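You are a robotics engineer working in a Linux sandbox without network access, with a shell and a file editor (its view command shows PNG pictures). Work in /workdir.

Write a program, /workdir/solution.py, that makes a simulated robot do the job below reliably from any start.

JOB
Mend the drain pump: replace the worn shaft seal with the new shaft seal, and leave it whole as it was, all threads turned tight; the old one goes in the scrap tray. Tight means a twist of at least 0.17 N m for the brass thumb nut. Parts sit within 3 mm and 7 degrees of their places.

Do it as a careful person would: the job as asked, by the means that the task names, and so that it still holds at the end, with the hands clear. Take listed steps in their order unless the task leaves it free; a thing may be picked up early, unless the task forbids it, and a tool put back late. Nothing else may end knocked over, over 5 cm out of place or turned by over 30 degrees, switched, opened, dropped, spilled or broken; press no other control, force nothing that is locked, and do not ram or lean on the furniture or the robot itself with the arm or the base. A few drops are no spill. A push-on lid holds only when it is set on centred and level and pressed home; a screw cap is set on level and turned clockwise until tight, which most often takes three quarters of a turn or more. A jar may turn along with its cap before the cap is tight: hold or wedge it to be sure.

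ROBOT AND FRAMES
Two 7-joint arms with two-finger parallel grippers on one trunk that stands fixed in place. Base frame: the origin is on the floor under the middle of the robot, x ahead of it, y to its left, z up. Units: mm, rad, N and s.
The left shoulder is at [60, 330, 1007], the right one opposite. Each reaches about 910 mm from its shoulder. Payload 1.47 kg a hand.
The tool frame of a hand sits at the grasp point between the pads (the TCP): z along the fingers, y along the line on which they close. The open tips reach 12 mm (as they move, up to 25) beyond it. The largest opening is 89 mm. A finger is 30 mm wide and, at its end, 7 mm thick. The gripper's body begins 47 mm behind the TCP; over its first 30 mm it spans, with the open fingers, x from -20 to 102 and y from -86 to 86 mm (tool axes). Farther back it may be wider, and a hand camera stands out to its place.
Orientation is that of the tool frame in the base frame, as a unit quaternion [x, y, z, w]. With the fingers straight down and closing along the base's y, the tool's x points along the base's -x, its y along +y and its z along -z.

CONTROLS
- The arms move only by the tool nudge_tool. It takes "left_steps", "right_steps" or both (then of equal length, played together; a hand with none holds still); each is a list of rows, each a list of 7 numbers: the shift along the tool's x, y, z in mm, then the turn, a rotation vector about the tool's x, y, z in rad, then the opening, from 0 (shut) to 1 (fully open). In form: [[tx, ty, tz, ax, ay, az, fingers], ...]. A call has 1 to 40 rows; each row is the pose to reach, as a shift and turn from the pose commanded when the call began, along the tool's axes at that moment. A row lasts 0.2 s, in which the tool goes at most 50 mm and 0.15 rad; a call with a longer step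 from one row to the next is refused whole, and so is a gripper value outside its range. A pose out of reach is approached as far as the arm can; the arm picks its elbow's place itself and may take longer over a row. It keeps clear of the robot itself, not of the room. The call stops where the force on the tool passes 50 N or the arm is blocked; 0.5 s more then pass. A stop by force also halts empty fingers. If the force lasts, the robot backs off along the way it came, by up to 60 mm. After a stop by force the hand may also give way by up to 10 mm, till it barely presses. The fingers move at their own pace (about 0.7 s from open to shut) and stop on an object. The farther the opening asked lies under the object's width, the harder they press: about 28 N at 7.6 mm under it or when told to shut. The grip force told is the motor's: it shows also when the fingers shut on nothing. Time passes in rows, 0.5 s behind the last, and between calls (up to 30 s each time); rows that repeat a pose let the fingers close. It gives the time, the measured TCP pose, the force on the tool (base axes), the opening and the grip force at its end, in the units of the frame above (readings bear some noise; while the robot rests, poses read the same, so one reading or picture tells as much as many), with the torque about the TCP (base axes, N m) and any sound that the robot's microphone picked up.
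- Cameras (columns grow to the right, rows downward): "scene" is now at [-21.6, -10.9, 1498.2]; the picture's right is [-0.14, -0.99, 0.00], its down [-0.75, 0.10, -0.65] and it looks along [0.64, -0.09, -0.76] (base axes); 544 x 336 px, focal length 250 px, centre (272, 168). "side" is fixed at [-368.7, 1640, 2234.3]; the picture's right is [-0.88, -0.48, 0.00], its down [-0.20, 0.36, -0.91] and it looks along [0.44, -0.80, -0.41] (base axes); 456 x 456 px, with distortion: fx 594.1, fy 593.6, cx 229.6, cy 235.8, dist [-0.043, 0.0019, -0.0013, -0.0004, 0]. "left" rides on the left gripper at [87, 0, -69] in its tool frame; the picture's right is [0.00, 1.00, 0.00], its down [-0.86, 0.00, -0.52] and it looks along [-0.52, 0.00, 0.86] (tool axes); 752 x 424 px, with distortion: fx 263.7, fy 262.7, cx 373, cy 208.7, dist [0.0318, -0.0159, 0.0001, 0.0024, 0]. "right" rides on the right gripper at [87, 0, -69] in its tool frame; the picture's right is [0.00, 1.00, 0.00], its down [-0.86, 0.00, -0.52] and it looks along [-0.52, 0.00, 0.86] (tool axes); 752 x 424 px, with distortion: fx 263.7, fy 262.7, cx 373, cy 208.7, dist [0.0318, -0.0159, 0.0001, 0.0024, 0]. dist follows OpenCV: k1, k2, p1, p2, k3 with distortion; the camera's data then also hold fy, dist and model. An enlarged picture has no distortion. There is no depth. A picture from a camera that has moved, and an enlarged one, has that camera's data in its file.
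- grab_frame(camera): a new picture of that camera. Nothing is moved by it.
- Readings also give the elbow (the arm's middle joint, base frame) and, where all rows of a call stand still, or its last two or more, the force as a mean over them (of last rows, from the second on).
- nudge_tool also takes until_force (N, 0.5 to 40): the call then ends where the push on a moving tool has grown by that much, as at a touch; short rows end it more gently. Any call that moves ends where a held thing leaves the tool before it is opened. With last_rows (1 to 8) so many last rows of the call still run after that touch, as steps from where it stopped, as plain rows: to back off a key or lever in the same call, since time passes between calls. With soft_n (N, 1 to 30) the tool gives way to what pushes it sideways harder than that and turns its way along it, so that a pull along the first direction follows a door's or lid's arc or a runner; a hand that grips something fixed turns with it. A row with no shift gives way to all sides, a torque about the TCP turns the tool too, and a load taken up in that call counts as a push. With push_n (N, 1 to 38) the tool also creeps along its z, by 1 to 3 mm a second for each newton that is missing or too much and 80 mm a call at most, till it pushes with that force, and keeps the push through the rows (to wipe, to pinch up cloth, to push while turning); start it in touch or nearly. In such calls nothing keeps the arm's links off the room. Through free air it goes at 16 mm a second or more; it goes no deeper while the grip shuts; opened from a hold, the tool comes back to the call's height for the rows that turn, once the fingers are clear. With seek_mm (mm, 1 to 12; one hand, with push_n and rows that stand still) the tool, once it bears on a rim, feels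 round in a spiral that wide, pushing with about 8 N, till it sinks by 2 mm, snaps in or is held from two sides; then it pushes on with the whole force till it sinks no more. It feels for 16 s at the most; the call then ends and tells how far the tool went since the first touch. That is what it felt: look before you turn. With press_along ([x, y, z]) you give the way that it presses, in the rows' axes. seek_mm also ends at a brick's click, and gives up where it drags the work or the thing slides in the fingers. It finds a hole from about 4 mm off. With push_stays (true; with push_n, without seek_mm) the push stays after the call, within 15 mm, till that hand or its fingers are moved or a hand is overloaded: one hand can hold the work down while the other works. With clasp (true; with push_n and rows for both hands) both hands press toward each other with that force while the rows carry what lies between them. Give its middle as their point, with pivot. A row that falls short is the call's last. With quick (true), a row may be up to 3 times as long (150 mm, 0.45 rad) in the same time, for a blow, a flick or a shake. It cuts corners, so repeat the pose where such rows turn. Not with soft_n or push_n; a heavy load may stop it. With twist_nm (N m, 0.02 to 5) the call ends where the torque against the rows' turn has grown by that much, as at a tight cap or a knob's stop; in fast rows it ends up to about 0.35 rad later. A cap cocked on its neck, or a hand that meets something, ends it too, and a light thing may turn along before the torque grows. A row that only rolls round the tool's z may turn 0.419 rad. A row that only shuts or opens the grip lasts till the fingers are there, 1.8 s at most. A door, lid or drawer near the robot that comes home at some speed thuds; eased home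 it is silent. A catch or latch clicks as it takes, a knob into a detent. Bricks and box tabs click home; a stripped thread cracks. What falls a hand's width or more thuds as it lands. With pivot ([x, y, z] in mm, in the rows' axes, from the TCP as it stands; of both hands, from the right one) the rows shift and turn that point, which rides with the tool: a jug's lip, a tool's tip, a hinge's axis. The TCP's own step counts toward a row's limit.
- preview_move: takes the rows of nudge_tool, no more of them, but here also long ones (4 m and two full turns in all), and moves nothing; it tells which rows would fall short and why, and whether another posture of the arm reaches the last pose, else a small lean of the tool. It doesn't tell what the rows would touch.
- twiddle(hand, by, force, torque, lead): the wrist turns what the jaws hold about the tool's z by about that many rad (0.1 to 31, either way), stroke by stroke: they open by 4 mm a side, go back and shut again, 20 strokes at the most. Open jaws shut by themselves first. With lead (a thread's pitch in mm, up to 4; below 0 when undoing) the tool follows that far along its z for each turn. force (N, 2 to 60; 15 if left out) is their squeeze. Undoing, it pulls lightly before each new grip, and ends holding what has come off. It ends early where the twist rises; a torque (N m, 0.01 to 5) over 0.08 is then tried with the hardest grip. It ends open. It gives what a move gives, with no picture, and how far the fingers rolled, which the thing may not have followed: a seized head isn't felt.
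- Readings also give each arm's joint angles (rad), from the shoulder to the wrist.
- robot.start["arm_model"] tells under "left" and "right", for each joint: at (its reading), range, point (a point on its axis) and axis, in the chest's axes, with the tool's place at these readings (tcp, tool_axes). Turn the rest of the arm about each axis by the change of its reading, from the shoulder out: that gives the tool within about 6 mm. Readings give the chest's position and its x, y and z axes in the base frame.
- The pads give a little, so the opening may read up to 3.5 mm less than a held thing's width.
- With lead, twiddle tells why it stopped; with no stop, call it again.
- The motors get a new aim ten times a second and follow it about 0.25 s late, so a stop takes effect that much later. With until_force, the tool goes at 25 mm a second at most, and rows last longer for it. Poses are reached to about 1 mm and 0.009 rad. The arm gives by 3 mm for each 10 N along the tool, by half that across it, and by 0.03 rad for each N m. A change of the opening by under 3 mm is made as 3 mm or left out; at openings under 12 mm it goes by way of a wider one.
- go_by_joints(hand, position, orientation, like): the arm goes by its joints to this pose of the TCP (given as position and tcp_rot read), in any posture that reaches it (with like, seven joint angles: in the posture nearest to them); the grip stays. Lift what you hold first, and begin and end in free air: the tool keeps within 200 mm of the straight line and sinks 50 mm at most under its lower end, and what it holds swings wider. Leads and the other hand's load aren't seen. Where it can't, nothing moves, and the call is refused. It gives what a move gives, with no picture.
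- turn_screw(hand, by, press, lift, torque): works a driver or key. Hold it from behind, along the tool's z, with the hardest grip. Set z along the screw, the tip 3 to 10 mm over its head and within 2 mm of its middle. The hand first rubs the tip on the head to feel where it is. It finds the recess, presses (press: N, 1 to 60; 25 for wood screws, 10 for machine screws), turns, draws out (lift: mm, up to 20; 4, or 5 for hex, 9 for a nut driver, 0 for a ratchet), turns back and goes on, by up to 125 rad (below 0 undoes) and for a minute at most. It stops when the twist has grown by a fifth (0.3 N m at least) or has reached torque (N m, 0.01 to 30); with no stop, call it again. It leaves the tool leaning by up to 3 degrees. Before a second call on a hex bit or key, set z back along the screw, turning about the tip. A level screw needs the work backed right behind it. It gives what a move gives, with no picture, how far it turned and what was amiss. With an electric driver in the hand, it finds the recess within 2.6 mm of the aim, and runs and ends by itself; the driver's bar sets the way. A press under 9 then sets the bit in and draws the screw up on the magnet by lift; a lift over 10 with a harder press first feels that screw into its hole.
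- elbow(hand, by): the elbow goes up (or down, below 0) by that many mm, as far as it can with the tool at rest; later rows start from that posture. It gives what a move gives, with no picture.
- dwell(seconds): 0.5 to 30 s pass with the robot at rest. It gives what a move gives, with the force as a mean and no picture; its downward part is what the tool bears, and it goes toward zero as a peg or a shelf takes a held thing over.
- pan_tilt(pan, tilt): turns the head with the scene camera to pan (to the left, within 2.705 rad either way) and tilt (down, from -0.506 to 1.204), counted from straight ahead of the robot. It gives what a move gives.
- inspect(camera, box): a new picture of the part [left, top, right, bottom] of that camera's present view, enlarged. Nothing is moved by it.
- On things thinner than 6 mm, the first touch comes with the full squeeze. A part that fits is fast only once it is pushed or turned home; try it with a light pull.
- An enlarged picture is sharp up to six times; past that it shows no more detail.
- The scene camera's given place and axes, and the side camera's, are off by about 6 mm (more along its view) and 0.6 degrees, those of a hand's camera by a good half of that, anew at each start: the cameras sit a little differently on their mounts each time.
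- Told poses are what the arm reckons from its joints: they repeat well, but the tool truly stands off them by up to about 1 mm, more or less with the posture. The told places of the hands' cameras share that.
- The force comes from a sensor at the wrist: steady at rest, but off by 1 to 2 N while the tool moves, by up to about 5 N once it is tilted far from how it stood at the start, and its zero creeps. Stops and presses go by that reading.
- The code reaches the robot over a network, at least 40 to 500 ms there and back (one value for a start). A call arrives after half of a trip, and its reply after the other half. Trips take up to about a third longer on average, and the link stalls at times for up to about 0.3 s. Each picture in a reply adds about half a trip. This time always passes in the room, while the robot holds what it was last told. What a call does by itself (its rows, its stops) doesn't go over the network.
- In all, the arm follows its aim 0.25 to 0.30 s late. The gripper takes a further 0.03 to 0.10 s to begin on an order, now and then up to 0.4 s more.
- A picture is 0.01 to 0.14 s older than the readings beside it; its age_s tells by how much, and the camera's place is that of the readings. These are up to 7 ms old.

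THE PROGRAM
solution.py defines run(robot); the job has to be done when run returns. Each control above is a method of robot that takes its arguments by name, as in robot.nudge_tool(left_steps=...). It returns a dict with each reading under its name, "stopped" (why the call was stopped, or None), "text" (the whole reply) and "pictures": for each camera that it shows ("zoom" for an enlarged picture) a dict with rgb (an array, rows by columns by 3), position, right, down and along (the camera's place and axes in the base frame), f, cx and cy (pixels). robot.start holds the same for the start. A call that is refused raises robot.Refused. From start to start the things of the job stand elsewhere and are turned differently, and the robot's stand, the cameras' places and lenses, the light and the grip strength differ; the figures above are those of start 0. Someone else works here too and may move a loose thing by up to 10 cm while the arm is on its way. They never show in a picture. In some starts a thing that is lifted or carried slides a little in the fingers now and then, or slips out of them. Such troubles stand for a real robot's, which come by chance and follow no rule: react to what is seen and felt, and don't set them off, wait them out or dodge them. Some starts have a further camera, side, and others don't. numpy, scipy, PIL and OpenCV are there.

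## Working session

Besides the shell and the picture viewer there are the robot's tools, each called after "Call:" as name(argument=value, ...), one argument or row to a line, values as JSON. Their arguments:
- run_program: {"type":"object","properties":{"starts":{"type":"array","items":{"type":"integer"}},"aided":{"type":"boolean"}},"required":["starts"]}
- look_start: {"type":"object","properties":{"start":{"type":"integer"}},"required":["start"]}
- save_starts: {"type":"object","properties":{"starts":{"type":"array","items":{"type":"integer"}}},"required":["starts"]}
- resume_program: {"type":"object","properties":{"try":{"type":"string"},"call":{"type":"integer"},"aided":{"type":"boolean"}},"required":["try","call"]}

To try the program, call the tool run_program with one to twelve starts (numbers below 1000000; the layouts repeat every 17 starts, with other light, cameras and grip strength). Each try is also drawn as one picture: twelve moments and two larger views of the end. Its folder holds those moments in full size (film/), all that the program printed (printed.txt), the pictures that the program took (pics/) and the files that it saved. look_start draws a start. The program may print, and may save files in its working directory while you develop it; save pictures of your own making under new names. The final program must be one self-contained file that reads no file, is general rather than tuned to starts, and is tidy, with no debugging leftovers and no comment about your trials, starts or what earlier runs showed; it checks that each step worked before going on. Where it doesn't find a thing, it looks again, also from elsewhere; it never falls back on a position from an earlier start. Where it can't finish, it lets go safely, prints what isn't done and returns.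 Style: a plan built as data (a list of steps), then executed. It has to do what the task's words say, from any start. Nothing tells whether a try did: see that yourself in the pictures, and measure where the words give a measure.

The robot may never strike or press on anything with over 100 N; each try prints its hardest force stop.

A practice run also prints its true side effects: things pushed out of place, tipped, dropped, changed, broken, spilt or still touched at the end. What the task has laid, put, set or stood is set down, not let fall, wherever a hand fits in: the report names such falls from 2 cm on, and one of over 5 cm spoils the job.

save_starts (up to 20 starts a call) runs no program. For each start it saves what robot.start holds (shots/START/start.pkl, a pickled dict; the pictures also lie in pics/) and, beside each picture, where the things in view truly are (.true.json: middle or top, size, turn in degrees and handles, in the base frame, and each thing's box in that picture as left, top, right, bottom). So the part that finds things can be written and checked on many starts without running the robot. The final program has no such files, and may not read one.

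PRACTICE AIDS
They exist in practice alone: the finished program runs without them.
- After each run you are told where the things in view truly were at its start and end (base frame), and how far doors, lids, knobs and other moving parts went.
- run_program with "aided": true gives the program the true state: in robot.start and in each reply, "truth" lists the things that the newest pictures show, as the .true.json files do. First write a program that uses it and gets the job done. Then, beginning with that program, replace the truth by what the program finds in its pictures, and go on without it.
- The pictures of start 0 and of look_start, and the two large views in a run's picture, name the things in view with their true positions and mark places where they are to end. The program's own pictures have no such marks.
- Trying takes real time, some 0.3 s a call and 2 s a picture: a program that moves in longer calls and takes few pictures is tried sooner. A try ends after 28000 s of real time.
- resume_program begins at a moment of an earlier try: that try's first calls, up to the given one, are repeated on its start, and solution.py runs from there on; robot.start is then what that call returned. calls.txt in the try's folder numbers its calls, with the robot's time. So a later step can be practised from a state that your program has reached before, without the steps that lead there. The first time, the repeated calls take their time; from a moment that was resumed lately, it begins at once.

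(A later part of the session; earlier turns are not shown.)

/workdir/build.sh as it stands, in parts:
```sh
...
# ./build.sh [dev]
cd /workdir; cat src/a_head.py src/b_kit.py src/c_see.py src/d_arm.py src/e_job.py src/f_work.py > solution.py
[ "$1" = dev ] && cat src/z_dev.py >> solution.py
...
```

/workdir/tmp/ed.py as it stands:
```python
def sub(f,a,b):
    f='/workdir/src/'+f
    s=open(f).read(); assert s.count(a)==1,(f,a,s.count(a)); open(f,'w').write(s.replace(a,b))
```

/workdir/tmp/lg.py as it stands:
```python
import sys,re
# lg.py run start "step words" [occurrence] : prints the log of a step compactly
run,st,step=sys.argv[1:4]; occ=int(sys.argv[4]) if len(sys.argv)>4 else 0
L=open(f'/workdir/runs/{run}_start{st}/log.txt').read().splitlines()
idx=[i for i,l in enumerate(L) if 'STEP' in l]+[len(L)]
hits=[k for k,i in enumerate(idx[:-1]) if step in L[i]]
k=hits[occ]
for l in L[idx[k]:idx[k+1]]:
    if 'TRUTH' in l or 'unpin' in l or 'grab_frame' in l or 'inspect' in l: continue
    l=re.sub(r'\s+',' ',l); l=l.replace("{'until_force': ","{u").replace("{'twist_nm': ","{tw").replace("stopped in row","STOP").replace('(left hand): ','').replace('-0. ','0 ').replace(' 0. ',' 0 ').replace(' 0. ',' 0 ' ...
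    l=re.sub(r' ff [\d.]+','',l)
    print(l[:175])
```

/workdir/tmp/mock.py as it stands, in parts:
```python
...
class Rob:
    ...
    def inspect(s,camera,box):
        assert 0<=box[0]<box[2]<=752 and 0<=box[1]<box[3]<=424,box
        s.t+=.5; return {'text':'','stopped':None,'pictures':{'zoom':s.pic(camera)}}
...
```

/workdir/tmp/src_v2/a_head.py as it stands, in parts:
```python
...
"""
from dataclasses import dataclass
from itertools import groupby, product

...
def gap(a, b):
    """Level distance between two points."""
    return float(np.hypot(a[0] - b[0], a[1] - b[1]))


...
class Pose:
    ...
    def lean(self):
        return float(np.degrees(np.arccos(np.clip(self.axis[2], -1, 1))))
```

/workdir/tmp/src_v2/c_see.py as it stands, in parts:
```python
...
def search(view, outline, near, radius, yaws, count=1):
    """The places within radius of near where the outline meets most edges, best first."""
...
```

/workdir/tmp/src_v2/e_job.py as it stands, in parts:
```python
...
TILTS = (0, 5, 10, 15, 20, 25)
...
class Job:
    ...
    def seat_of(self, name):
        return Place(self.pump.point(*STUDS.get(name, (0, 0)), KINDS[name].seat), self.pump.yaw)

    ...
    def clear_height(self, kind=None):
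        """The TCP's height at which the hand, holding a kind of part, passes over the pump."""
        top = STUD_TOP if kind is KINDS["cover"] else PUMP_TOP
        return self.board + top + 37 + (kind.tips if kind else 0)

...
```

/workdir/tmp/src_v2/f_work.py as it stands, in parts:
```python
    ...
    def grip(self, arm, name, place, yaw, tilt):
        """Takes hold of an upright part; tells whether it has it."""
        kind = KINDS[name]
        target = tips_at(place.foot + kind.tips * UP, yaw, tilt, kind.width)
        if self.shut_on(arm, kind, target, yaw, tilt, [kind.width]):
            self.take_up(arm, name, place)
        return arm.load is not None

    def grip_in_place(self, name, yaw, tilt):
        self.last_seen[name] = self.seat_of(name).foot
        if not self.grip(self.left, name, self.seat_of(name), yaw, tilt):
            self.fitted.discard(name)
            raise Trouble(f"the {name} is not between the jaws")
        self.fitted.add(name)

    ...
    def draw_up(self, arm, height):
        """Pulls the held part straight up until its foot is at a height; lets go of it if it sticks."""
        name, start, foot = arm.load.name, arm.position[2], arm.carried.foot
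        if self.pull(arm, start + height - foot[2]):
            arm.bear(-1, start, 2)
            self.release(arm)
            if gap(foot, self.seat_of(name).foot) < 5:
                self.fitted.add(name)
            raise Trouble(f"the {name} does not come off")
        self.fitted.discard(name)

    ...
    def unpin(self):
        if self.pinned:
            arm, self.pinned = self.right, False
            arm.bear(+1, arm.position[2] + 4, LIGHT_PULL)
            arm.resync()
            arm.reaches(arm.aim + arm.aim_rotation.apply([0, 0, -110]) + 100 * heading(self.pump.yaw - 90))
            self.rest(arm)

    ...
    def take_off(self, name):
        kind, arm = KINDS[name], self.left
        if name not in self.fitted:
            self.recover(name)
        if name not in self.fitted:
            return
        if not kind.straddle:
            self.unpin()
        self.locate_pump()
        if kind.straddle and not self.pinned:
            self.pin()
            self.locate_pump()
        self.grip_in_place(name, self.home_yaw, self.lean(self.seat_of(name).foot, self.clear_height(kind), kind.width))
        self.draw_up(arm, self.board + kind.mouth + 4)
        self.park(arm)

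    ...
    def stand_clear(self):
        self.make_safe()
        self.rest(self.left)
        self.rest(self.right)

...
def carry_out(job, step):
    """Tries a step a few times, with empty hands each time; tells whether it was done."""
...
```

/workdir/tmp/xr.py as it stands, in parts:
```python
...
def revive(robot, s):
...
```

```bash
cd /workdir && python3 tmp/lg.py 036 53 "take off impeller" 2 | cut -c1-150 | tail -58 | head -48; echo ======; python3 tmp/lg.py 036 49 "take off worn seal" 0 | cut -c1-165 | sed -n 14,36p
```

```text
 754.9 #470 r 3 [0. 0 0 0 0 0 0.] p [605.9 -37.2 825.7] F [-0.23 -0.07 0.14] Tz 0.05 w 0.0 RF 0 roll 153 q [51 29 -23 123 -8 -3] 
 756.8 #471 r 7 [8.6 0.03 12.3 0 0 0 0] {u'3'} p [606.2 -37.3 816.7] F [0.1 0.05 0.37] Tz 0.04 w 0.0 RF 1 roll 153 q [50 30 -23 122 -9 -4] STOP 6 (rig
 758.0 #472 r 3 [0.86 0 1.23 0 0 0 0] p [606.3 -37.2 816.7] F [-0.08 -0.04 2.22] Tz 0.03 w 0.0 RF 3 roll 153 q [50 30 -23 122 -9 -4] 
 758.0 > locate_pump 
 760.3 #473 l 8 [-44.41 255.27 -33.46 0 0 0 1.] p [651.8 -20.5 923.6] F [0.48 -0.28 -0.78] Tz 0.01 w 88.8 RF 4 roll 24 q [41 54 -25 47 20 83] 
 760.3 < fit locate_pump from Place([667.42 -19.73 740.1],0.56) by [0.08 -0.01 0] -0.05 share 0.50
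 760.3 < pump Place([667.5 -19.74 740.1],0.50)
 760.3 < lean [667.5 -19.74 808.1] 893.10 55.80 = 5
 760.3 > grip left impeller Place([667.5 -19.74 808.1],0.50) 180.50 5
 761.9 #476 l 2 [13.7 -0.38 32.6 0 0.09 0 0.79] p [665. -19.9 891.] F [0.58 -0.38 -0.18] Tz 0.03 w 70.0 RF 3 roll 22 q [46 52 -29 58 21 70] 
 763.2 #477 l 2 [-2.4 -0.09 31.04 0 0 0 0.79] p [665.7 -19.6 860.3] F [0.28 -0.38 -0.18] Tz 0.02 w 70.0 RF 4 roll 21 q [46 53 -28 61 22 66] 
 764.4 #478 l 3 [0. 0 0 0 0 0 0.79] p [665.9 -19.6 860.6] F [0.38 -0.21 -0.23] Tz 0.02 w 70.0 RF 4 roll 21 q [46 53 -28 61 22 66] 
 766.7 #479 l 7 [-2.35 0.03 26.86 0 0 0 0.79] {u'6'} p [665.8 -19.7 833.3] F [-0.1 -0.07 0.05] Tz 0.03 w 70.0 RF 4 roll 21 q [46 55 -27 63 22 63] 
 768.2 #480 l 3 [0. 0 0 0 0 0 0.] p [665.8 -19.4 833.5] F [0.11 -0.14 0.1] Tz 0.01 w 56.4 RF 4 roll 21 q [46 55 -27 63 22 63] 
 768.2 < grip left impeller Place([667.5 -19.74 808.1],0.50) 180.50 5 = True
 769.5 #481 r 3 [2.58 0.01 3.69 0 0 0 0] p [606.1 -37.3 816.6] F [-3.81 -2.1 11.18] Tz 0.03 w 0.0 RF 12 roll 153 q [50 30 -23 122 -9 -5] 
 770.8 #482 r 3 [3.79 -0.35 2.84 0 0 0 0] p [606. -37.4 816.6] F [-4.33 -2.45 16.1] Tz 0.02 w 0.0 RF 16 roll 152 q [51 30 -23 123 -9 -5] 
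 772.0 #483 r 3 [3.95 -0.42 2.73 0 0 0 0] p [605.9 -37.5 816.6] F [-5.39 -3.06 22.42] Tz -0.01 w 0.0 RF 23 roll 152 q [51 30 -23 123 -9 -6] 
 773.3 #484 r 3 [2.79 -0.63 0.97 0 0 0 0] p [605.7 -37.5 816.6] F [-2.16 -1.67 23.87] Tz 0.03 w 0.0 RF 25 roll 152 q [51 31 -24 123 -9 -7] 
 774.5 #485 r 3 [1.54 -0.36 0.66 0 0 0 0] p [605.5 -37.5 816.7] F [-2.82 -1.29 26.19] Tz -0.01 w 0.0 RF 27 roll 152 q [51 31 -24 123 -9 -7] 
 775.8 #486 l 3 [1.19 0.13 -4.41 0 0 0 0] p [665.9 -19.4 833.5] F [0.98 -0.49 -6.73] Tz 0.01 w 56.4 RF 27 roll 21 q [46 55 -27 62 22 63] 
 777.0 #487 l 3 [0.73 0.18 -4.45 0 0 0 0] p [665.8 -19.4 833.6] F [2.21 -0.84 -16.97] Tz 0.02 w 56.4 RF 28 roll 21 q [46 55 -27 62 22 64] 
 778.3 #488 l 3 [1.15 0.3 -4.42 0 0 0 0] p [665.9 -19.4 833.7] F [1.09 -1.89 -21.38] Tz 0.0 w 56.4 RF 28 roll 21 q [46 55 -27 62 22 64] 
 779.6 #489 l 3 [0.76 0.67 -4.45 0 0 0 0] p [666. -19.4 833.7] F [0.21 -3.18 -21.6] Tz 0.0 w 56.4 RF 27 roll 21 q [46 55 -27 61 22 64] 
 780.9 #490 l 3 [0.45 1.12 -4.48 0 0 0 0] p [665.9 -19.5 834.9] F [2.18 -3.79 -21.18] Tz 0.02 w 56.1 RF 28 roll 22 q [46 56 -27 60 21 65] 
 782.1 #491 l 3 [1.14 1.34 -4.42 0 0 0 0] p [665.9 -19.6 835.4] F [0.8 -1.31 -21.26] Tz 0.03 w 56.1 RF 28 roll 22 q [45 56 -27 59 21 66] 
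 783.4 #492 l 3 [0.66 0.46 -4.46 0 0 0 0] p [666.3 -19.7 835.5] F [3.55 -2.17 -22.05] Tz 0.03 w 56.1 RF 28 roll 22 q [45 56 -27 59 21 67] 
 785.2 #493 l 3 [1.62 0.77 -4.38 0 0 0 0] p [666.5 -19.7 835.8] F [3.45 -1.9 -21.62] Tz 0.0 w 56.1 RF 4 roll 23 q [45 57 -27 58 21 67] STOP 3 the arm 
 786.4 #494 l 3 [0. 0 0 0 0 0 0.] p [666.5 -19.7 835.8] F [-3.7 0.28 -6.78] Tz 0.02 w 56.1 RF 4 roll 23 q [45 57 -27 58 21 67] 
 788.0 #495 l 1 [0 0 0 0 0 0 0] elbow p [666.6 -19.8 835.9] F [-3.1 3.13 -6.25] Tz 0.02 w 56.1 RF 4 roll 9 q [60 74 -74 54 66 83] 
 789.3 #496 r 3 [2.94 -0.03 3.43 0 0 0 0] p [605. -37.9 816.6] F [-2.64 -1.54 8.34] Tz 0.04 w 0.0 RF 9 roll 151 q [51 31 -24 124 -9 -7] 
 790.5 #497 r 3 [3.43 -0.27 3.1 0 0 0 0] p [604.9 -37.9 816.6] F [-6.54 -3.55 15.98] Tz 0.04 w 0.0 RF 17 roll 151 q [51 31 -24 124 -9 -8] 
 791.8 #498 r 3 [4.03 -0.79 2.67 0 0 0 0] p [604.8 -38. 816.5] F [-5.27 -3.19 20.16] Tz 0.03 w 0.0 RF 21 roll 151 q [52 31 -25 124 -9 -8] 
 793.1 #499 r 3 [3.66 -0.67 2.19 0 0 0 0] p [604.6 -38.2 816.5] F [-4.91 -2.3 24.22] Tz 0.02 w 0.0 RF 25 roll 151 q [52 31 -25 124 -9 -9] 
 794.3 #500 r 3 [2.04 -0.38 0.02 0 0 0 0] p [604.5 -38.2 816.5] F [-4.19 -2.92 26.43] Tz 0.02 w 0.0 RF 27 roll 151 q [52 31 -25 124 -9 -10] 
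 795.6 #501 l 3 [1. -0.17 -4.44 0 0 0 0] p [666.6 -19.8 835.9] F [4.27 -0.99 -6.85] Tz 0.0 w 56.1 RF 28 roll 9 q [60 74 -73 54 66 83] 
 796.9 #502 l 3 [1.76 0.25 -4.41 0 0 0 0] p [666.7 -19.8 836.] F [-1.39 0.05 -16.87] Tz 0.03 w 56.1 RF 28 roll 10 q [59 75 -73 53 65 84] 
 798.1 #503 l 3 [-0.22 -0.13 -4.52 0 0 0 0] p [666.7 -19.6 838.6] F [-2.77 0.33 -20.74] Tz 0.01 w 56.1 RF 28 roll 10 q [59 74 -73 52 65 84] 
 799.4 #504 l 3 [-0.7 -0.23 -4.55 0 0 0 0] p [666.6 -19.7 843.1] F [0.37 -0.55 -21.12] Tz 0.02 w 56.1 RF 28 roll 10 q [59 74 -73 53 65 84] 
 800.6 #505 l 3 [0.4 0.09 -4.49 0 0 0 0] p [666.4 -19.7 848.9] F [-0.45 0.14 -20.39] Tz 0.01 w 56.1 RF 28 roll 10 q [59 74 -73 52 65 85] 
 802.8 #506 l 3 [0.11 -0.16 -4.5 0 0 0 0] p [667.1 -20.2 862.3] F [-0.12 -0.03 -0.72] Tz 0.03 w 56.1 RF 27 roll 10 q [58 72 -73 52 64 85] 
 804.8 #507 l 3 [0.23 -0.1 -4.49 0 0 0 0] p [667.1 -19.9 867.5] F [0 -0.05 -0.1] Tz 0.02 w 56.1 RF 26 roll 11 q [58 72 -73 51 63 86] 
 806.1 #508 l 3 [-0.2 -0.21 -0.11 0 0 0 0] p [667.1 -19.9 867.3] F [0.09 -0.11 -0.35] Tz 0.02 w 56.1 RF 26 roll 11 q [58 72 -73 51 63 86] 
 807.8 #509 l 1 [0 0 0 0 0 0 0] elbow p [666.6 -19.6 867.8] F [0.1 0.03 0.15] Tz 0.01 w 56.1 RF 26 roll 25 q [41 54 -20 55 14 71] 
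 807.8 < free_spot left impeller (((180.50,3.45))) = ([555.7 184.29 740.1],180.50)
 807.8 > set_down left [555.7 184.29 740.1] 180.50
 808.9 #510 l 2 [0.7 -0.96 -11.69 -0.03 0 0 0] p [666.8 -19.5 879.1] F [-0.1 0.03 0.05] Tz 0.02 w 56.1 RF 26 roll 25 q [41 53 -20 55 15 71] 
 810.4 #511 l 4 [-56.23 -104.62 -3.35 0 0 0 0] p [609.3 85.5 879.4] F [0.1 -0.17 -0.05] Tz 0.02 w 56.1 RF 26 roll 17 q [43 30 -23 95 12 55] 
======
 640.7 #414 r 3 [0.86 0 1.23 0 0 0 0] p [653.1 63.4 816.7] F [-0.28 0.02 1.95] Tz 0.05 w 0.0 RF 3 roll 154 q [54 44 -22 98 1 8] 
 641.9 #415 r 3 [0.65 0.03 0.76 0 0 0 0] p [653.1 63.4 816.7] F [-1.4 -0.75 5.] Tz 0.03 w 0.0 RF 6 roll 154 q [54 44 -22 98 1 8] 
 641.9 > locate_pump 
 644.1 #416 l 8 [-44.4 255.32 -32.32 0 0 0 1.] p [699.1 79.4 923.8] F [-0.05 -0.26 -0.15] Tz -0.01 w 88.9 RF 6 roll 17 q [28 51 -15 49 12 81] 
 644.1 < fit locate_pump from Place([714.88 79.8 739.9],0.16) by [-0.36 0.2 0] 0.00 share 0.52
 644.1 < pump Place([714.52 80. 739.9],0.16)
 644.1 < lean [714.52 80. 787.9] 897.90 25.70 = 5
 644.1 > grip left worn seal Place([714.52 80. 787.9],0.16) 180.16 5
 646.8 #419 l 2 [13.05 -0.57 32.92 0 0.09 0 0.47] p [713.4 80.4 890.6] F [0.05 0.24 0.75] Tz -0.01 w 42.0 RF 6 roll 17 q [30 49 -16 59 11 68] 
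 648.0 #420 l 3 [-5.06 0.27 51.62 0 0 0 0.47] p [712.8 79.1 838.6] F [0.05 0.14 0.55] Tz -0.02 w 42.0 RF 6 roll 17 q [31 52 -15 64 11 61] 
 649.1 #421 l 3 [0. 0 0 0 0 0 0.47] p [712.9 79.1 838.9] F [0.09 0.22 0.62] Tz -0.01 w 42.0 RF 6 roll 17 q [31 52 -15 64 11 61] 
 650.7 #422 l 5 [-1.74 -0.3 17.64 0 0 0 0.47] {u'6'} p [712.8 79.9 821.3] F [1.16 -0.08 0.33] Tz 0.01 w 42.0 RF 5 roll 15 q [31 53 -17 64 14 60] 
 652.1 #423 l 3 [0. 0 0 0 0 0 0.] p [712.4 80. 821.] F [-0.22 -0.06 0.16] Tz 0.01 w 25.9 RF 5 roll 15 q [31 53 -17 64 14 60] 
 652.1 < grip left worn seal Place([714.52 80. 787.9],0.16) 180.16 5 = True
 653.3 #424 r 3 [3.24 -0.16 3.22 0 0 0 0] p [653. 63.4 816.7] F [-1.54 -0.97 8.95] Tz 0.06 w 0.0 RF 10 roll 153 q [54 44 -22 99 0 7] 
 654.5 #425 r 3 [3.09 -0.19 3.33 0 0 0 0] p [653. 63.4 816.7] F [-4.74 -3.07 15.02] Tz 0.03 w 0.0 RF 16 roll 153 q [54 44 -22 99 0 7] 
 655.6 #426 r 3 [4. -0.64 2.69 0 0 0 0] p [652.9 63.3 816.7] F [-4.84 -3.17 19.26] Tz 0.02 w 0.0 RF 20 roll 153 q [54 44 -22 99 0 6] 
 656.8 #427 r 3 [4.01 -0.68 2.68 0 0 0 0] p [652.6 63.1 816.7] F [-2.96 -2.06 23.26] Tz 0.0 w 0.0 RF 24 roll 153 q [54 44 -23 99 0 5] 
 658.0 #428 r 3 [2.02 -0.42 0.81 0 0 0 0] p [652.6 63.1 816.7] F [-3.23 -2.13 24.51] Tz -0.01 w 0.0 RF 25 roll 153 q [54 44 -23 100 0 5] 
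 659.1 #429 r 3 [1.63 -0.42 0.08 0 0 0 0] p [652.4 63. 816.5] F [-0.84 -0.66 24.64] Tz 0.03 w 0.0 RF 25 roll 153 q [54 44 -23 100 0 5] 
 660.3 #430 r 3 [0.86 -0.15 0.62 0 0 0 0] p [652.3 62.9 816.4] F [0.7 0.49 25.91] Tz 0.0 w 0.0 RF 27 roll 153 q [55 44 -23 100 0 4] 
 661.5 #431 l 3 [-0.15 -0.13 -4.53 0 0 0 0] p [712.2 80.1 822.3] F [2.45 -1.01 -5.72] Tz -0.01 w 25.9 RF 27 roll 15 q [32 53 -17 65 14 59] 
 662.7 #432 l 3 [1.25 0.35 -4.41 0 0 0 0] p [712.1 80.1 827.9] F [-0.73 -0.11 -6.93] Tz -0.02 w 25.9 RF 26 roll 16 q [32 52 -17 65 14 60] 
```

```bash
cd /workdir && cat > tmp/pull2.py <<'E'
import glob,re,collections
rows=collections.defaultdict(dict)
for f in sorted(glob.glob('runs/0*_start*/log.txt')):
    run,st=re.findall(r'(\d+)_start(\d+)',f)[0]
    L=open(f).read().splitlines(); idx=[i for i,l in enumerate(L) if 'STEP' in l]+[len(L)]
    for a,b in zip(idx,idx[1:]):
        m=re.search(r'STEP take off (cap|impeller|worn seal)',L[a])
        if not m: continue
        S=L[a:b]; g=[i for i,l in enumerate(S) if '< grip left' in l and 'True' in l]
        if not g: continue
        t=re.search(r'Place\(\[\s*(\S+)\s+(\S+)\s+\S+\s*\],\S+\) \S+ (\S+) =',S[g[0]])
        if not t: continue
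        F=[];blocked=0;elbow=0
        for l in S[g[0]:]:
            if 'set_down' in l or 'free_spot' in l: break
            k=re.search(r'#\d+ l .* F \[\s*(\S+)\s+(\S+)\s+([^\]\s]+)',l)
            if k: F.append(-float(k[3])); blocked+='blocked' in l; elbow+='elbow' in l
        if F: rows[(int(st),m[1])].setdefault(run,[]).append((round(float(t[1])),round(float(t[2])),t[3],round(max(F),1),blocked,any('TROUBLE' in l for l in S)))
for st in sorted({k[0] for k in rows}):
    out=[]
    for p in ('cap','impeller','worn seal'):
        if (st,p) in rows:
            r=max(rows[(st,p)]); v=rows[(st,p)][r]
            out.append(f"{p[:3]} r{r} "+' '.join(f"t{x[2]} {x[3]}{'B'*x[4]}{'!'*x[5]}" for x in v)); pos=v[0][:2]
    print(st,pos,' | '.join(out))
E
python3 tmp/pull2.py; sed -n 20,135p src/e_job.py
```

```text
0 (664, 32) cap r017 t0 6.7! t0 0.3 | imp r017 t0 11.7 | wor r017 t0 9.7
1 (719, 132) cap r017 t0 9.7 | imp r017 t0 19.0 | wor r017 t0 11.4
2 (666, -20) cap r017 t0 11.0 | imp r017 t0 15.7 | wor r017 t0 12.3
3 (614, 180) cap r030 t0 13.3 | imp r030 t0 16.9 | wor r017 t0 10.4
4 (615, 131) cap r034 t0 6.7 | imp r034 t0 13.4 | wor r034 t0 8.8
5 (665, 131) cap r029 t0 6.8 | imp r029 t0 17.4 | wor r017 t0 6.8
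6 (616, -20) cap r032 t0 16.2 | imp r032 t0 11.3 | wor r032 t0 15.5
7 (716, 129) cap r017 t0 16.9 | imp r017 t0 19.4 | wor r017 t0 15.5
8 (665, 130) cap r034 t0 18.2 | imp r034 t0 19.8 | wor r030 t0 9.2
9 (713, 81) cap r017 t0 9.6 | imp r017 t0 15.6 | wor r017 t0 10.9
10 (665, 131) cap r033 t0 6.9 | imp r033 t0 8.9 | wor r017 t0 16.0
11 (665, 180) cap r034 t0 16.6 | imp r034 t0 20.2 | wor r034 t0 11.6
12 (665, 31) cap r027 t0 14.3 | imp r027 t0 21.7 | wor r027 t0 14.9
13 (715, 129) cap r027 t0 6.1 | imp r027 t0 16.9 | wor r027 t0 7.1
14 (616, 178) cap r034 t0 5.9 | imp r034 t0 14.4 | wor r034 t0 13.2
15 (716, 80) cap r027 t5 17.7! | imp r027 t5 13.9 | wor r027 t5 12.1
16 (664, 81) cap r030 t0 11.6 | imp r030 t0 17.0 | wor r030 t0 11.3
17 (666, 30) cap r027 t0 6.8 | imp r027 t0 16.5 | wor r027 t0 11.7
18 (715, 129) cap r027 t0 7.2 | imp r027 t0 10.0! t0 5.3 | wor r027 t0 10.3!
19 (665, -19) cap r023 t0 7.3 | imp r023 t0 12.8 | wor r023 t0 14.6
20 (616, 180) cap r023 t0 7.0 | imp r023 t0 16.9 | wor r023 t0 12.5
21 (617, 130) cap r027 t0 6.7 | imp r027 t0 17.1 | wor r027 t0 15.1
22 (665, 132) cap r023 t0 15.6 | imp r023 t0 17.7 | wor r023 t0 14.7
23 (616, -19) cap r027 t0 11.4 | imp r027 t0 9.3 | wor r027 t0 7.9
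24 (716, 131) cap r027 t0 14.1 | imp r027 t0 21.1B | wor r027 t0 11.3
25 (666, 130) cap r027 t0 18.0 | imp r027 t0 15.5 | wor r027 t0 16.2
26 (717, 80) cap r023 t5 7.0 | imp r023 t5 17.0 | wor r023 t5 6.1
27 (665, 130) cap r027 t0 6.7 | imp r027 t0 19.2 | wor r027 t0 13.5
28 (667, 181) cap r023 t0 9.0 | imp r023 t0 14.7 | wor r023 t0 9.8
49 (715, 80) cap r036 t5 16.6 | imp r036 t5 17.9 | wor r036 t5 6.9
53 (668, -20) cap r036 t0 5.5 | imp r036 t0 20.7BB! t0 20.1BB! t5 22.1B | wor r036 t5 11.1
class Job:
    def __init__(self, robot):
        self.robot = robot
        self.pump = self.tray = None
        self.fitted = set(KINDS) - {"new seal"}
        self.loose = {}        # where parts stand on the board
        self.last_seen = {}    # where to begin a search for each part
        self.pinned = False    # whether the right hand holds the pump down
        latest = dict(robot.start)
        self.left, self.right = (Arm(robot, side, latest, self.last_seen) for side in ("left", "right"))

    @property
    def board(self):
        return self.pump.foot[2]

    @property
    def home_yaw(self):
        return self.pump.yaw + 180

    def seat_of(self, name):
        return Place(self.pump.point(*STUDS.get(name, (0, 0)), KINDS[name].seat), self.pump.yaw)

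    def known_parts(self, without):
        places = {**{name: self.seat_of(name) for name in self.fitted}, **self.loose}
        return [(KINDS[name], place) for name, place in places.items() if name != without]

    # ---- getting about

    def clear_height(self, kind=None):
        """The TCP's height at which the hand, holding a kind of part, passes over the pump."""
        top = STUD_TOP if kind is KINDS["cover"] else PUMP_TOP
        return self.board + top + 37 + (kind.tips if kind else 0)

    def rise(self, arm):
        if self.pump and arm.position[2] < self.clear_height() - 3:
            arm.reaches(self.within_reach(arm, at_height(arm.aim, self.clear_height()), arm.aim_rotation, 1))
            if arm.position[2] < self.clear_height() - 10:
                raise Trouble(f"the {arm.side} hand cannot rise")

    def make_way(self, arm):
        """Gets the other arm out of the way, unless it is holding the pump."""
        if arm is self.right:
            self.unpin()
            self.rest(self.left)
        elif not self.pinned:
            self.rest(self.right)

    @staticmethod
    def within_reach(arm, position, rotation, margin=10):
        while arm.spare_reach(position, rotation) < margin and gap(position, arm.shoulder) > 300:
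            position = position + 2 * heading(arm.outward(position))
        return position

    @staticmethod
    def resting_place(arm):
        return arm.shoulder + [370, 60 * np.sign(arm.shoulder[1]), 30]

    def rest(self, arm):
        place = self.resting_place(arm)
        if np.linalg.norm(arm.position - place) > 20:
            self.rise(arm)
            if not arm.reaches(place, arm.outward(place), 0) or arm.contorted:
                self.straighten(arm)

    def straighten(self, arm):
        """Gives an arm, at its resting place, the posture in which it reaches far and rolls either way."""
        place = self.resting_place(arm)
        if self.pump:
            arm.reaches(place)
        arm.repose(place, arm.outward(place), 0, POSTURES[arm.side])

    def hover(self, arm, position, yaw, tilt, jaws=None):
        """Takes an empty hand over the top of everything to above a position."""
        self.rise(arm)
        self.make_way(arm)
        position = at_height(position, max(position[2], self.clear_height() if self.pump else 0))
        if not arm.reaches(position, yaw, tilt, jaws) or arm.contorted:
            self.straighten(arm)
            arm.travel(position, yaw, tilt, jaws)

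    def bulk(self, without=None):
        """The blocks of all that stands on the board, as rows of x, y, yaw, half sizes, radius and top."""
        things = [(self.pump, PUMP_BLOCKS)] + ([(self.tray, TRAY_BLOCKS)] if self.tray else [])
        things += [(place, kind.blocks) for kind, place in self.known_parts(without)]
        return np.array([[*place.point(x, y)[:2], place.yaw, *size, place.foot[2] + top]
                         for place, blocks in things for x, y, *size, top in blocks])

    def headroom(self, arm, foot, yaw, bulk):
        """The lowest height of its foot at which the held part, and the hand, pass over a point."""
        kind = arm.load.kind
        hand = facing(yaw, arm.tilt).apply(hand_shape(kind.width) - arm.load.foot)
        points = np.vstack([np.zeros(3), hand])
        over = distances(foot + points, bulk) < np.array([kind.radius + 6] + [12] * len(hand))[:, None]
        return CLEARANCE + np.max((bulk[:, -1] - points[:, 2:])[over], initial=self.board)

    def carry(self, arm, foot, yaw):
        """Takes the held part straight to above a point, no higher than it has to be on each stretch."""
        start, turn, bulk = arm.carried.foot, arm.turn_to(yaw, foot), self.bulk()
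        shares = np.linspace(0, 1, int(max(gap(start, foot), abs(turn)) / 5) + 2)
        way = [(start + s * (foot - start), arm.yaw + s * turn) for s in shares]
        needs = np.array([self.headroom(arm, *pose, bulk) for pose in way])
        needs = np.minimum(np.maximum.accumulate(needs), np.maximum.accumulate(needs[::-1])[::-1])
        heights = np.maximum(needs[:-1], needs[1:])
        levels = np.digitize(heights - self.board, (20, 45))
        heights = [heights[levels == level].max() for level in levels]
        first = 0
        for height, stretch in groupby(heights):
            last = first + len(list(stretch))
            for point, point_yaw in (way[first], way[last]):
                arm.travel(at_height(point, height) - facing(point_yaw, arm.tilt).apply(arm.load.foot), point_yaw)
            first = last

    def room_at(self, arm, kind, tcp, rotation, bulk):
        """How far the hand, open for a kind of part, keeps off other things; below 0 if out of reach."""
        if min(arm.spare_reach(p, rotation) for p in (tcp, at_height(tcp, self.clear_height(kind)))) < 8:
            return -1.0
```

```bash
cd /workdir && sed -n 405,432p runs/035_start49/calls.txt | tr '\n' ';'; echo; python3 tmp/lg.py 036 49 "take off worn seal" 0 | cut -c1-60 | sed -n 1,14p; sed -n 143,158p src/e_job.py; sed -n 218,345p src/e_job.py
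```

```text
405 628.6 s nudge_tool;406 632.5 s go_by_joints;407 633.5 s nudge_tool;408 635.1 s nudge_tool;409 636.2 s nudge_tool;410 638.2 s nudge_tool;411 639.3 s nudge_tool;412 640.5 s nudge_tool;413 643.5 s nudge_tool;414 643.5 s grab_frame;415 643.7 s inspect;416 646.2 s nudge_tool;417 647.4 s nudge_tool;418 648.5 s nudge_tool;419 649.8 s nudge_tool;420 651.0 s nudge_tool;421 652.1 s nudge_tool;422 653.8 s nudge_tool;423 658.8 s nudge_tool;424 660.8 s nudge_tool;425 662.5 s nudge_tool;426 662.6 s grab_frame;427 664.1 s nudge_tool;428 664.2 s grab_frame;429 667.1 s nudge_tool;430 670.0 s nudge_tool;431 670.1 s grab_frame;432 670.2 s inspect;
 623.8 STEP take off worn seal call 403
 623.8 > locate_pump 
 626.2 #404 l 5 [39.47 139.99 -29.73 0 -0.09 0 1.] p [699.1 
 626.2 < fit locate_pump from Place([715.16 80.05 739.9],0.2
 626.2 < pump Place([714.88 79.8 739.9],0.16)
 626.2 > pin 
 628.9 #407 l 8 [45.38 -255.57 33.88 0 0 0 1.] p [744. 335. 
 630.1 #408 r 3 [0. 0 0 0 0 0 0.] p [429.6 -390.3 1036.8] F 
 634.0 #409 r 1 [0 0 0 0 0 0 0] go_by_joints p [578.5 43.1 9
 635.0 #410 r 2 [0.88 -0.24 0.01 0 0 0 0] p [577.3 42. 930.8
 636.6 #411 r 5 [-3.71 0.06 131.19 0 0 0 0] p [653.1 63.1 82
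 637.8 #412 r 3 [0. 0 0 0 0 0 0.] p [652.9 63.1 825.1] F [-0
 639.5 #413 r 6 [8.48 -0.01 12.06 0 0 0 0] {u'3'} p [653.1 6
 640.7 #414 r 3 [0.86 0 1.23 0 0 0 0] p [653.1 63.4 816.7] F
    def stance(self, arm, name, place, least_tilt=0, most_tilt=25):
        """The best yaw and tilt to take or leave a part with, or None."""
        kind, bulk = KINDS[name], self.bulk(name)
        usual = place.yaw + 180 if kind.period else self.home_yaw if arm is self.left else arm.outward(place.foot)
        turns = range(-180, 180, 90 if kind.period == 90 else 15)
        turn_cost = 1 / 3 if name == "back plate" else 1 / 30   # the plate ends turned as it is taken
        options = []
        for tilt in [t for t in {least_tilt, *TILTS} if least_tilt <= t <= max(most_tilt, least_tilt)]:
            for turn in turns:
                if abs(wrap(usual + turn - arm.outward(place.foot))) < 135:
                    room = self.room(arm, kind, place.foot, usual + turn, tilt, bulk)
                    if room > 2:
                        options.append((abs(turn) * turn_cost + tilt / 4 + max(0, 12 - room), usual + turn, tilt))
        return min(options)[1:] if options else None

    def free_spot(self, arm, name, stances):
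    def locate_pump(self):
        """Measures the pump anew: it is not fixed to the board."""
        outline = WHOLE_PUMP if self.fitted >= {"cover", *STUDS} else OPEN_PUMP
        close = True
        for _ in range(5):
            if close:
                view = self.look_at(self.left, self.pump.foot, 95, PUMP_TOP, FULL_OPENING)
            else:
                self.unpin()
                view = self.look_over(self.left, self.pump.foot)
            guess = search(view, OPEN_PUMP, self.pump.foot, 120, self.pump.yaw + np.arange(-42, 43, 3))[0]
            place, share = fit(view, outline, guess, turns=True)
            settled, close = close and gap(place.foot, self.pump.foot) < 12, share > 0.2
            if close:
                self.pump = place
                if settled:
                    return
        raise Trouble("the pump is not to be seen")

    def locate_tray(self):
        for arm, middle in self.sweep(self.tray and self.tray.foot):
            place, share = spot_tray(self.look_over(arm, middle), middle, 260)
            if share > 0.85:
                self.tray = place
                return
        raise Trouble("the scrap tray is not to be seen")

    def handy(self, point):
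        """The left arm, unless a point is far from it and nearer to the right one."""
        return self.left if gap(point, self.left.shoulder) < max(720, gap(point, self.right.shoulder)) else self.right

    def confirm(self, name, arm=None):
        """Measures a loose part anew; forgets its place if it no longer stands there."""
        if name in self.loose:
            kind, expected = KINDS[name], self.loose[name]
            if arm is None or gap(expected.foot, arm.shoulder) > 790:
                arm = self.handy(expected.foot)
            view = self.look_at(arm, expected.foot, kind.radius, kind.height, kind.opening)
            self.loose[name], share = spot_upright(view, kind, expected)
            self.last_seen[name] = expected.foot
            if share < 0.45:
                del self.loose[name]
        return name in self.loose

    def could_be(self, name, point):
        """Whether the middle of a stray part can be at a point."""
        kind, off = KINDS[name], gap(point, self.pump.foot)
        low = -15 if off > 70 else NUT.seat if "cover" in self.fitted else FLANGE_TOP - 5
        high = 15 + kind.girth if off > 60 + kind.girth else PUMP_TOP + 30
        taken = any(np.linalg.norm(point - place.point(z=other.height / 2)) < 11
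                    for other, place in self.known_parts(name))
        return (low < point[2] - self.board < high and 300 < gap(point, self.handy(point).shoulder) < 830
                and (not taken or np.linalg.norm(point - self.seat_of(name).point(z=kind.height / 2)) < 11))

    def examine(self, name, point):
        """How a part lies near a point, from two close pictures; None if it is not there."""
        kind, arm, views = KINDS[name], self.handy(point), []
        for yaw in arm.outward(point) + np.array([-45, 45]):
            position = at_height(point + 30 * heading(yaw), max(self.clear_height(), point[2] + 85))
            self.hover(arm, self.within_reach(arm, position, facing(yaw)), yaw, 0, FULL_OPENING)
            views.append(arm.zoom(point - kind.radius * UP, kind.radius + 22, 2 * kind.radius))
        fits = [spot_pose(views, kind, middle) for middle in [point, *sightings(views, kind, point)[:1]]]
        pose, share = max(fits, key=lambda f: f[1] * self.could_be(name, f[0].middle))
        sound = self.could_be(name, pose.middle) and kind.underside(pose) > self.board - 15
        least = 0.63 if kind.small else 0.45   # the weaker the fit, the more its colour has to be right
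        convincing = share > 0.7 or (share > least and share + colour_share(views, kind, pose) > 1.08)
        return pose if sound and convincing else None

    def seek(self, name):
        """Searches the bench for a part, with pairs of wide pictures; gives how it lies."""
        self.unpin()
        tried = []
        for arm, middle in self.sweep(self.last_seen.get(name)):
            aside = 55 * heading(arm.outward(middle) + 90)
            views = [self.look_over(arm, middle + side * aside) for side in (-1, 1)]
            for point in sightings(views, KINDS[name], middle):
                if (gap(point, middle) < 240 and self.could_be(name, point)
                        and all(np.linalg.norm(point - other) > 6 for other in tried)):
                    tried.append(point)
                    pose = self.examine(name, point)
                    if pose:
                        self.last_seen[name] = pose.middle
                        return pose
        raise Missing(f"the {name} is not to be seen")

    def find(self, name, arm=None):
        """Where exactly a loose part stands. One that has strayed is sought, and stood up if need be."""
        kind, unconfirmed = KINDS[name], []
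        for _ in range(9):
            if self.confirm(name, arm):
                return self.loose[name]
            pose = self.seek(name)
            if name == "worn seal" and pose.lean > 90:   # scrap may stand either way up
                pose = Pose(pose.middle, -pose.axis)
            foot = kind.along(pose, 0)
            place = Place(at_height(foot, self.board), self.pump.yaw)
            if (pose.lean < (28 if kind.small else 4) and abs(foot[2] - self.board) < 5 and not self.in_tray(foot)
                    and all(gap(foot, other) > 5 for other in unconfirmed)
                    and any(self.stance(user, name, place) for user in (self.left, self.right))):
                self.loose[name] = place
                unconfirmed.append(foot)
            else:
                self.stand_up(name, pose)
        raise Trouble(f"the {name} cannot be stood on the board")

    def sits_true(self, arm):
        """Whether the part still sits in the fingers as it was taken."""
        kind, place = arm.load.kind, arm.carried
        seen, share = spot_upright(arm.zoom(place.foot, kind.radius + 8, kind.height), kind, place)
        turned = abs(wrap(seen.yaw - place.yaw, kind.period)) if kind.period else 0
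        return share > 0.3 and gap(seen.foot, place.foot) < 1.8 and turned < 2
```

```bash
cd /workdir && sed -n 349,353p runs/036_start53/calls.txt && cd tmp && cat > p54.py <<'E'
from ed import sub
import inspect, ed
print(inspect.getsource(ed.sub))
E
python3 p54.py; grep -n "^351 " ../runs/036_start53/states.txt | cut -c1-200
```

```text
349 569.2 s nudge_tool
350 570.6 s nudge_tool
351 572.3 s nudge_tool
352 575.4 s nudge_tool
353 575.5 s grab_frame
def sub(f,a,b):
    f='/workdir/src/'+f
    s=open(f).read(); assert s.count(a)==1,(f,a,s.count(a)); open(f,'w').write(s.replace(a,b))

10:351 {'step': 'take off impeller', 'pump': ([664.48, -19.67, 740.1], 0.43), 'tray': ([710.56, -265.87, 740.1], 90.0), 'fitted': ['back plate', 'impeller', 'worn seal'], 'pinned': True, 'loose': {'ne
```

```bash
cd /workdir/tmp && cat > p54.py <<'E'
from ed import sub
sub('a_head.py','from dataclasses import dataclass\n','from collections import Counter\nfrom dataclasses import dataclass\n')
sub('e_job.py','''        self.pinned = False    # whether the right hand holds the pump down
''','''        self.pinned = False    # whether the right hand holds the pump down
        self.stuck = Counter()  # how often each part has withstood a hard pull
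''')
sub('f_work.py','''            if gap(foot, self.seat_of(name).foot) < 5:
                self.fitted.add(name)
''','''            if gap(foot, self.seat_of(name).foot) < 5:
                self.fitted.add(name)
                self.stuck[name] += self.pinned
''')
sub('f_work.py','''        self.grip_in_place(name, self.home_yaw, self.lean(self.seat_of(name).foot, self.clear_height(kind), kind.width))
''','''        tilt = self.lean(self.seat_of(name).foot, self.clear_height(kind), kind.width)
        tilt = min(tilt + 10 * self.stuck[name], TILTS[-1])   # more tilt folds the arm, so that it pulls harder
        self.grip_in_place(name, self.home_yaw, tilt)
''')
sub('f_work.py','''        if not self.grip(self.left, name, self.seat_of(name), yaw, tilt):
''','''        if not any(self.grip(self.left, name, self.seat_of(name), yaw, tilt) for _ in range(2)):
''')
E
python3 p54.py && cd .. && ./build.sh dev && cat tmp/xr.py >> solution.py && python3 - <<'E'
s=[l for l in open('/workdir/runs/036_start53/states.txt') if l.startswith('351 ')][0][4:]
open('/workdir/solution.py','a').write('\nSTATE = '+s+'''
def run(robot):
    job = revive(robot, STATE)
    for n in (1, 2, 1.5, 3, 1):
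        job.stuck["impeller"] = n
        print("tilt", 10 * n, carry_out(job, (Job.take_off, "impeller")), job.stuck)
        job.unpin()
        print("back", carry_out(job, (Job.put_on, "impeller")))
    job.stand_clear()
''')
E
```

```text
1746 solution.py
```

Call:
resume_program(
  try="runs/036_start53",
  call=351,
  aided=true,
)

```text
start 53: the program ran to its end; ended at 1822 s after 826 calls; force stops 15, the hardest at 66 N; side effects: none; picture: runs/037_start53/film.png
truly, at the start (base frame, mm): new shaft seal middle [577.0, -270.0, 748.0], turned -101.0 degrees; back plate middle [665.0, -20.0, 798.0], turned -90.0 degrees; pump cover middle [660.0, -20.0, 824.0], turned -90.0 degrees; brass thumb nut middle [720.0, -20.0, 840.0], turned -90.0 degrees; brass thumb nut middle [642.0, 30.0, 840.0], turned -90.0 degrees; brass thumb nut middle [642.0, -70.0, 840.0], turned -90.0 degrees; scrap tray top [710.0, -265.0, 744.0], turned -90.0 degrees; pump kit board middle [620.0, -20.0, 735.0], turned -90.0 degrees; pump motor middle [665.0, -20.0, 792.0], turned -90.0 degrees; scrap tray middle [710.0, -265.0, 752.0], turned -90.0 degrees
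truly, at the end (base frame, mm): new shaft seal middle [578.0, -270.0, 748.0], turned -101.0 degrees; back plate middle [667.0, -20.0, 798.0], turned -89.0 degrees; impeller middle [668.0, -20.0, 818.0], turned -89.0 degrees; pump cover middle [689.0, 214.0, 770.0], turned -89.0 degrees; impeller cap middle [584.0, 249.0, 746.0], turned -90.0 degrees; brass thumb nut middle [491.0, 234.0, 748.0], turned -5.0 degrees; brass thumb nut middle [491.0, 114.0, 748.0], turned -120.0 degrees; brass thumb nut middle [489.0, 174.0, 748.0], turned -86.0 degrees; scrap tray top [711.0, -265.0, 744.0], turned -90.0 degrees; scrap tray middle [711.0, -265.0, 752.0], turned -90.0 degrees
make safe: the right hand was stopped on its way: stopped in row 4 (left hand): the force on the tool passed its limit at 62 N (the readings are from after the stop) (hand on the other arm); the commanded pose is now the measured one
take off impeller: the right hand was stopped on its way: stopped in row 3 (left hand): the force on the tool passed its limit at 53 N (the readings are from after the stop) (hand on the other arm); the commanded pose is now the measured one
take off impeller: the left hand was stopped on its way: stopped in row 2 (left hand): the force on the tool passed its limit at 51 N (the readings are from after the stop) (hand on the other arm); the commanded pose is now the measured one
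take off impeller: the left hand was stopped on its way: stopped in row 2 (left hand): the force on the tool passed its limit at 52 N (the readings are from after the stop) (hand on the other arm); the commanded pose is now the measured one
make safe: the right hand was stopped on its way: stopped in row 4 (left hand): the force on the tool passed its limit at 59 N (the readings are from after the stop) (hand on the other arm); the commanded pose is now the measured one
take off impeller: the right hand was stopped on its way: stopped in row 2 (right hand): the arm was blocked (hand on the other arm); the commanded pose is now the measured one
take off impeller: the left hand was stopped on its way: stopped in row 2 (left hand): the force on the tool passed its limit at 52 N (the readings are from after the stop) (hand on the other arm); the commanded pose is now the measured one
make safe: the right hand was stopped on its way: stopped in row 4 (left hand): the force on the tool passed its limit at 66 N (the readings are from after the stop) (hand on the other arm); the commanded pose is now the measured one
tilt 30 False Counter({'impeller': 3})
put on impeller: the right hand was stopped on its way: stopped in row 3 (left hand): the force on the tool passed its limit at 55 N (the readings are from after the stop) (hand on the other arm); the commanded pose is now the measured one
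back True
take off impeller: the impeller is not between the jaws
take off impeller: the impeller does not come off
take off impeller: the impeller is not between the jaws
take off impeller: the impeller does not come off
take off impeller: the impeller is not between the jaws
take off impeller: the impeller does not come off
tilt 10 False Counter({'impeller': 1})
back True
```

```bash
cd /workdir && cp tmp/clean_v2.py solution.py; head -12 runs/037_start53/printed.txt | cut -c1-170; echo; grep -E "STEP|TROUBLE|< grip|other arm|blocked" runs/037_start53/log.txt | sed -E 's/ +/ /g; s/Place\([^)]*\)//' | cut -c1-150 | head -60
```

```text
take off impeller: the impeller is not between the jaws
take off impeller: the impeller does not come off
take off impeller: the impeller is not between the jaws
take off impeller: the impeller does not come off
take off impeller: the impeller is not between the jaws
take off impeller: the impeller does not come off
tilt 10 False Counter({'impeller': 1})
back True
take off impeller: the left hand was stopped on its way: stopped in row 2 (left hand): the force on the tool passed its limit at 64 N (the readings are from after the sto
take off impeller: the left hand was stopped on its way: stopped in row 2 (left hand): the force on the tool passed its limit at 63 N (the readings are from after the sto
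take off impeller: the left hand was stopped on its way: stopped in row 2 (left hand): the force on the tool passed its limit at 64 N (the readings are from after the sto
take off impeller: the left hand was stopped on its way: stopped in row 2 (left hand): the force on the tool passed its limit at 63 N (the readings are from after the sto

 0.0 STEP take off impeller call 0
 584.8 < grip left impeller  180.57 10 = False
 591.3 < grip left impeller  180.57 10 = False
 591.3 TROUBLE Trouble('the impeller is not between the jaws') at [('take_off', 1504), ('grip_in_place', 1169)]
 591.3 STEP make safe call 14
 601.6 STEP take off impeller call 18
 635.6 TROUBLE Trouble('the impeller does not come off') at [('take_off', 1493), ('recover', 1511), ('find', 1132), ('stand_up', 1282), ('draw_up', 12
 635.6 STEP make safe call 41
 635.6 STEP take off impeller call 41
 663.1 < grip left impeller  180.65 10 = False
 669.5 < grip left impeller  180.65 10 = False
 669.5 TROUBLE Trouble('the impeller is not between the jaws') at [('take_off', 1504), ('grip_in_place', 1169)]
 669.5 STEP make safe call 65
 679.8 STEP take off impeller call 69
 714.5 TROUBLE Trouble('the impeller does not come off') at [('take_off', 1493), ('recover', 1511), ('find', 1132), ('stand_up', 1282), ('draw_up', 12
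 714.5 STEP make safe call 93
 714.5 STEP take off impeller call 93
 743.5 < grip left impeller  180.52 10 = False
 750.7 < grip left impeller  180.52 10 = False
 750.7 TROUBLE Trouble('the impeller is not between the jaws') at [('take_off', 1504), ('grip_in_place', 1169)]
 750.7 STEP make safe call 118
 760.9 STEP take off impeller call 122
 792.8 TROUBLE Trouble('the impeller does not come off') at [('take_off', 1493), ('recover', 1511), ('find', 1132), ('stand_up', 1282), ('draw_up', 12
 792.8 STEP make safe call 143
 792.8 STEP put on impeller call 143
 813.2 STEP take off impeller call 157
 839.3 TROUBLE Trouble('the left hand was stopped on its way: stopped in row 2 (left hand): the force on the tool passed its limit at 64 N (the readin
 839.3 STEP make safe call 175
 854.8 STEP take off impeller call 183
 879.0 TROUBLE Trouble('the left hand was stopped on its way: stopped in row 2 (left hand): the force on the tool passed its limit at 63 N (the readin
 879.0 STEP make safe call 201
 895.2 STEP take off impeller call 210
 919.5 TROUBLE Trouble('the left hand was stopped on its way: stopped in row 2 (left hand): the force on the tool passed its limit at 64 N (the readin
 919.5 STEP make safe call 228
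 935.9 STEP take off impeller call 237
 961.5 TROUBLE Trouble('the left hand was stopped on its way: stopped in row 2 (left hand): the force on the tool passed its limit at 63 N (the readin
 961.5 STEP make safe call 256
 977.8 STEP take off impeller call 265
 1002.2 TROUBLE Trouble('the left hand was stopped on its way: stopped in row 2 (left hand): the force on the tool passed its limit at 64 N (the readi
 1002.2 STEP make safe call 283
 1018.4 STEP take off impeller call 292
 1042.7 TROUBLE Trouble('the left hand was stopped on its way: stopped in row 2 (left hand): the force on the tool passed its limit at 64 N (the readi
 1042.7 STEP make safe call 310
 1058.0 STEP put on impeller call 318
 1078.5 STEP take off impeller call 333
 1107.3 < grip left impeller  180.54 15.00 = False
 1113.1 < grip left impeller  180.54 15.00 = False
 1113.1 TROUBLE Trouble('the impeller is not between the jaws') at [('take_off', 1504), ('grip_in_place', 1169)]
 1113.1 STEP make safe call 360
 1123.2 STEP take off impeller call 364
 1160.0 TROUBLE Trouble('the impeller does not come off') at [('take_off', 1493), ('recover', 1511), ('find', 1132), ('stand_up', 1282), ('draw_up', 1
 1160.0 STEP make safe call 389
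 1160.0 STEP take off impeller call 389
 1186.6 TROUBLE Trouble('the left hand cannot get to [661. -20. 864.]') at [('take_off', 1504), ('grip_in_place', 1167), ('<genexpr>', 1167), ('grip',
 1186.6 STEP make safe call 408
 1204.1 STEP take off impeller call 417
 1229.5 TROUBLE Trouble('the left hand cannot get to [661. -20. 864.]') at [('take_off', 1504), ('grip_in_place', 1167), ('<genexpr>', 1167), ('grip',
 1229.5 STEP make safe call 436
 1247.4 STEP take off impeller call 445
 1273.1 TROUBLE Trouble('the left hand cannot get to [661. -20. 864.]') at [('take_off', 1504), ('grip_in_place', 1167), ('<genexpr>', 1167), ('grip',
```

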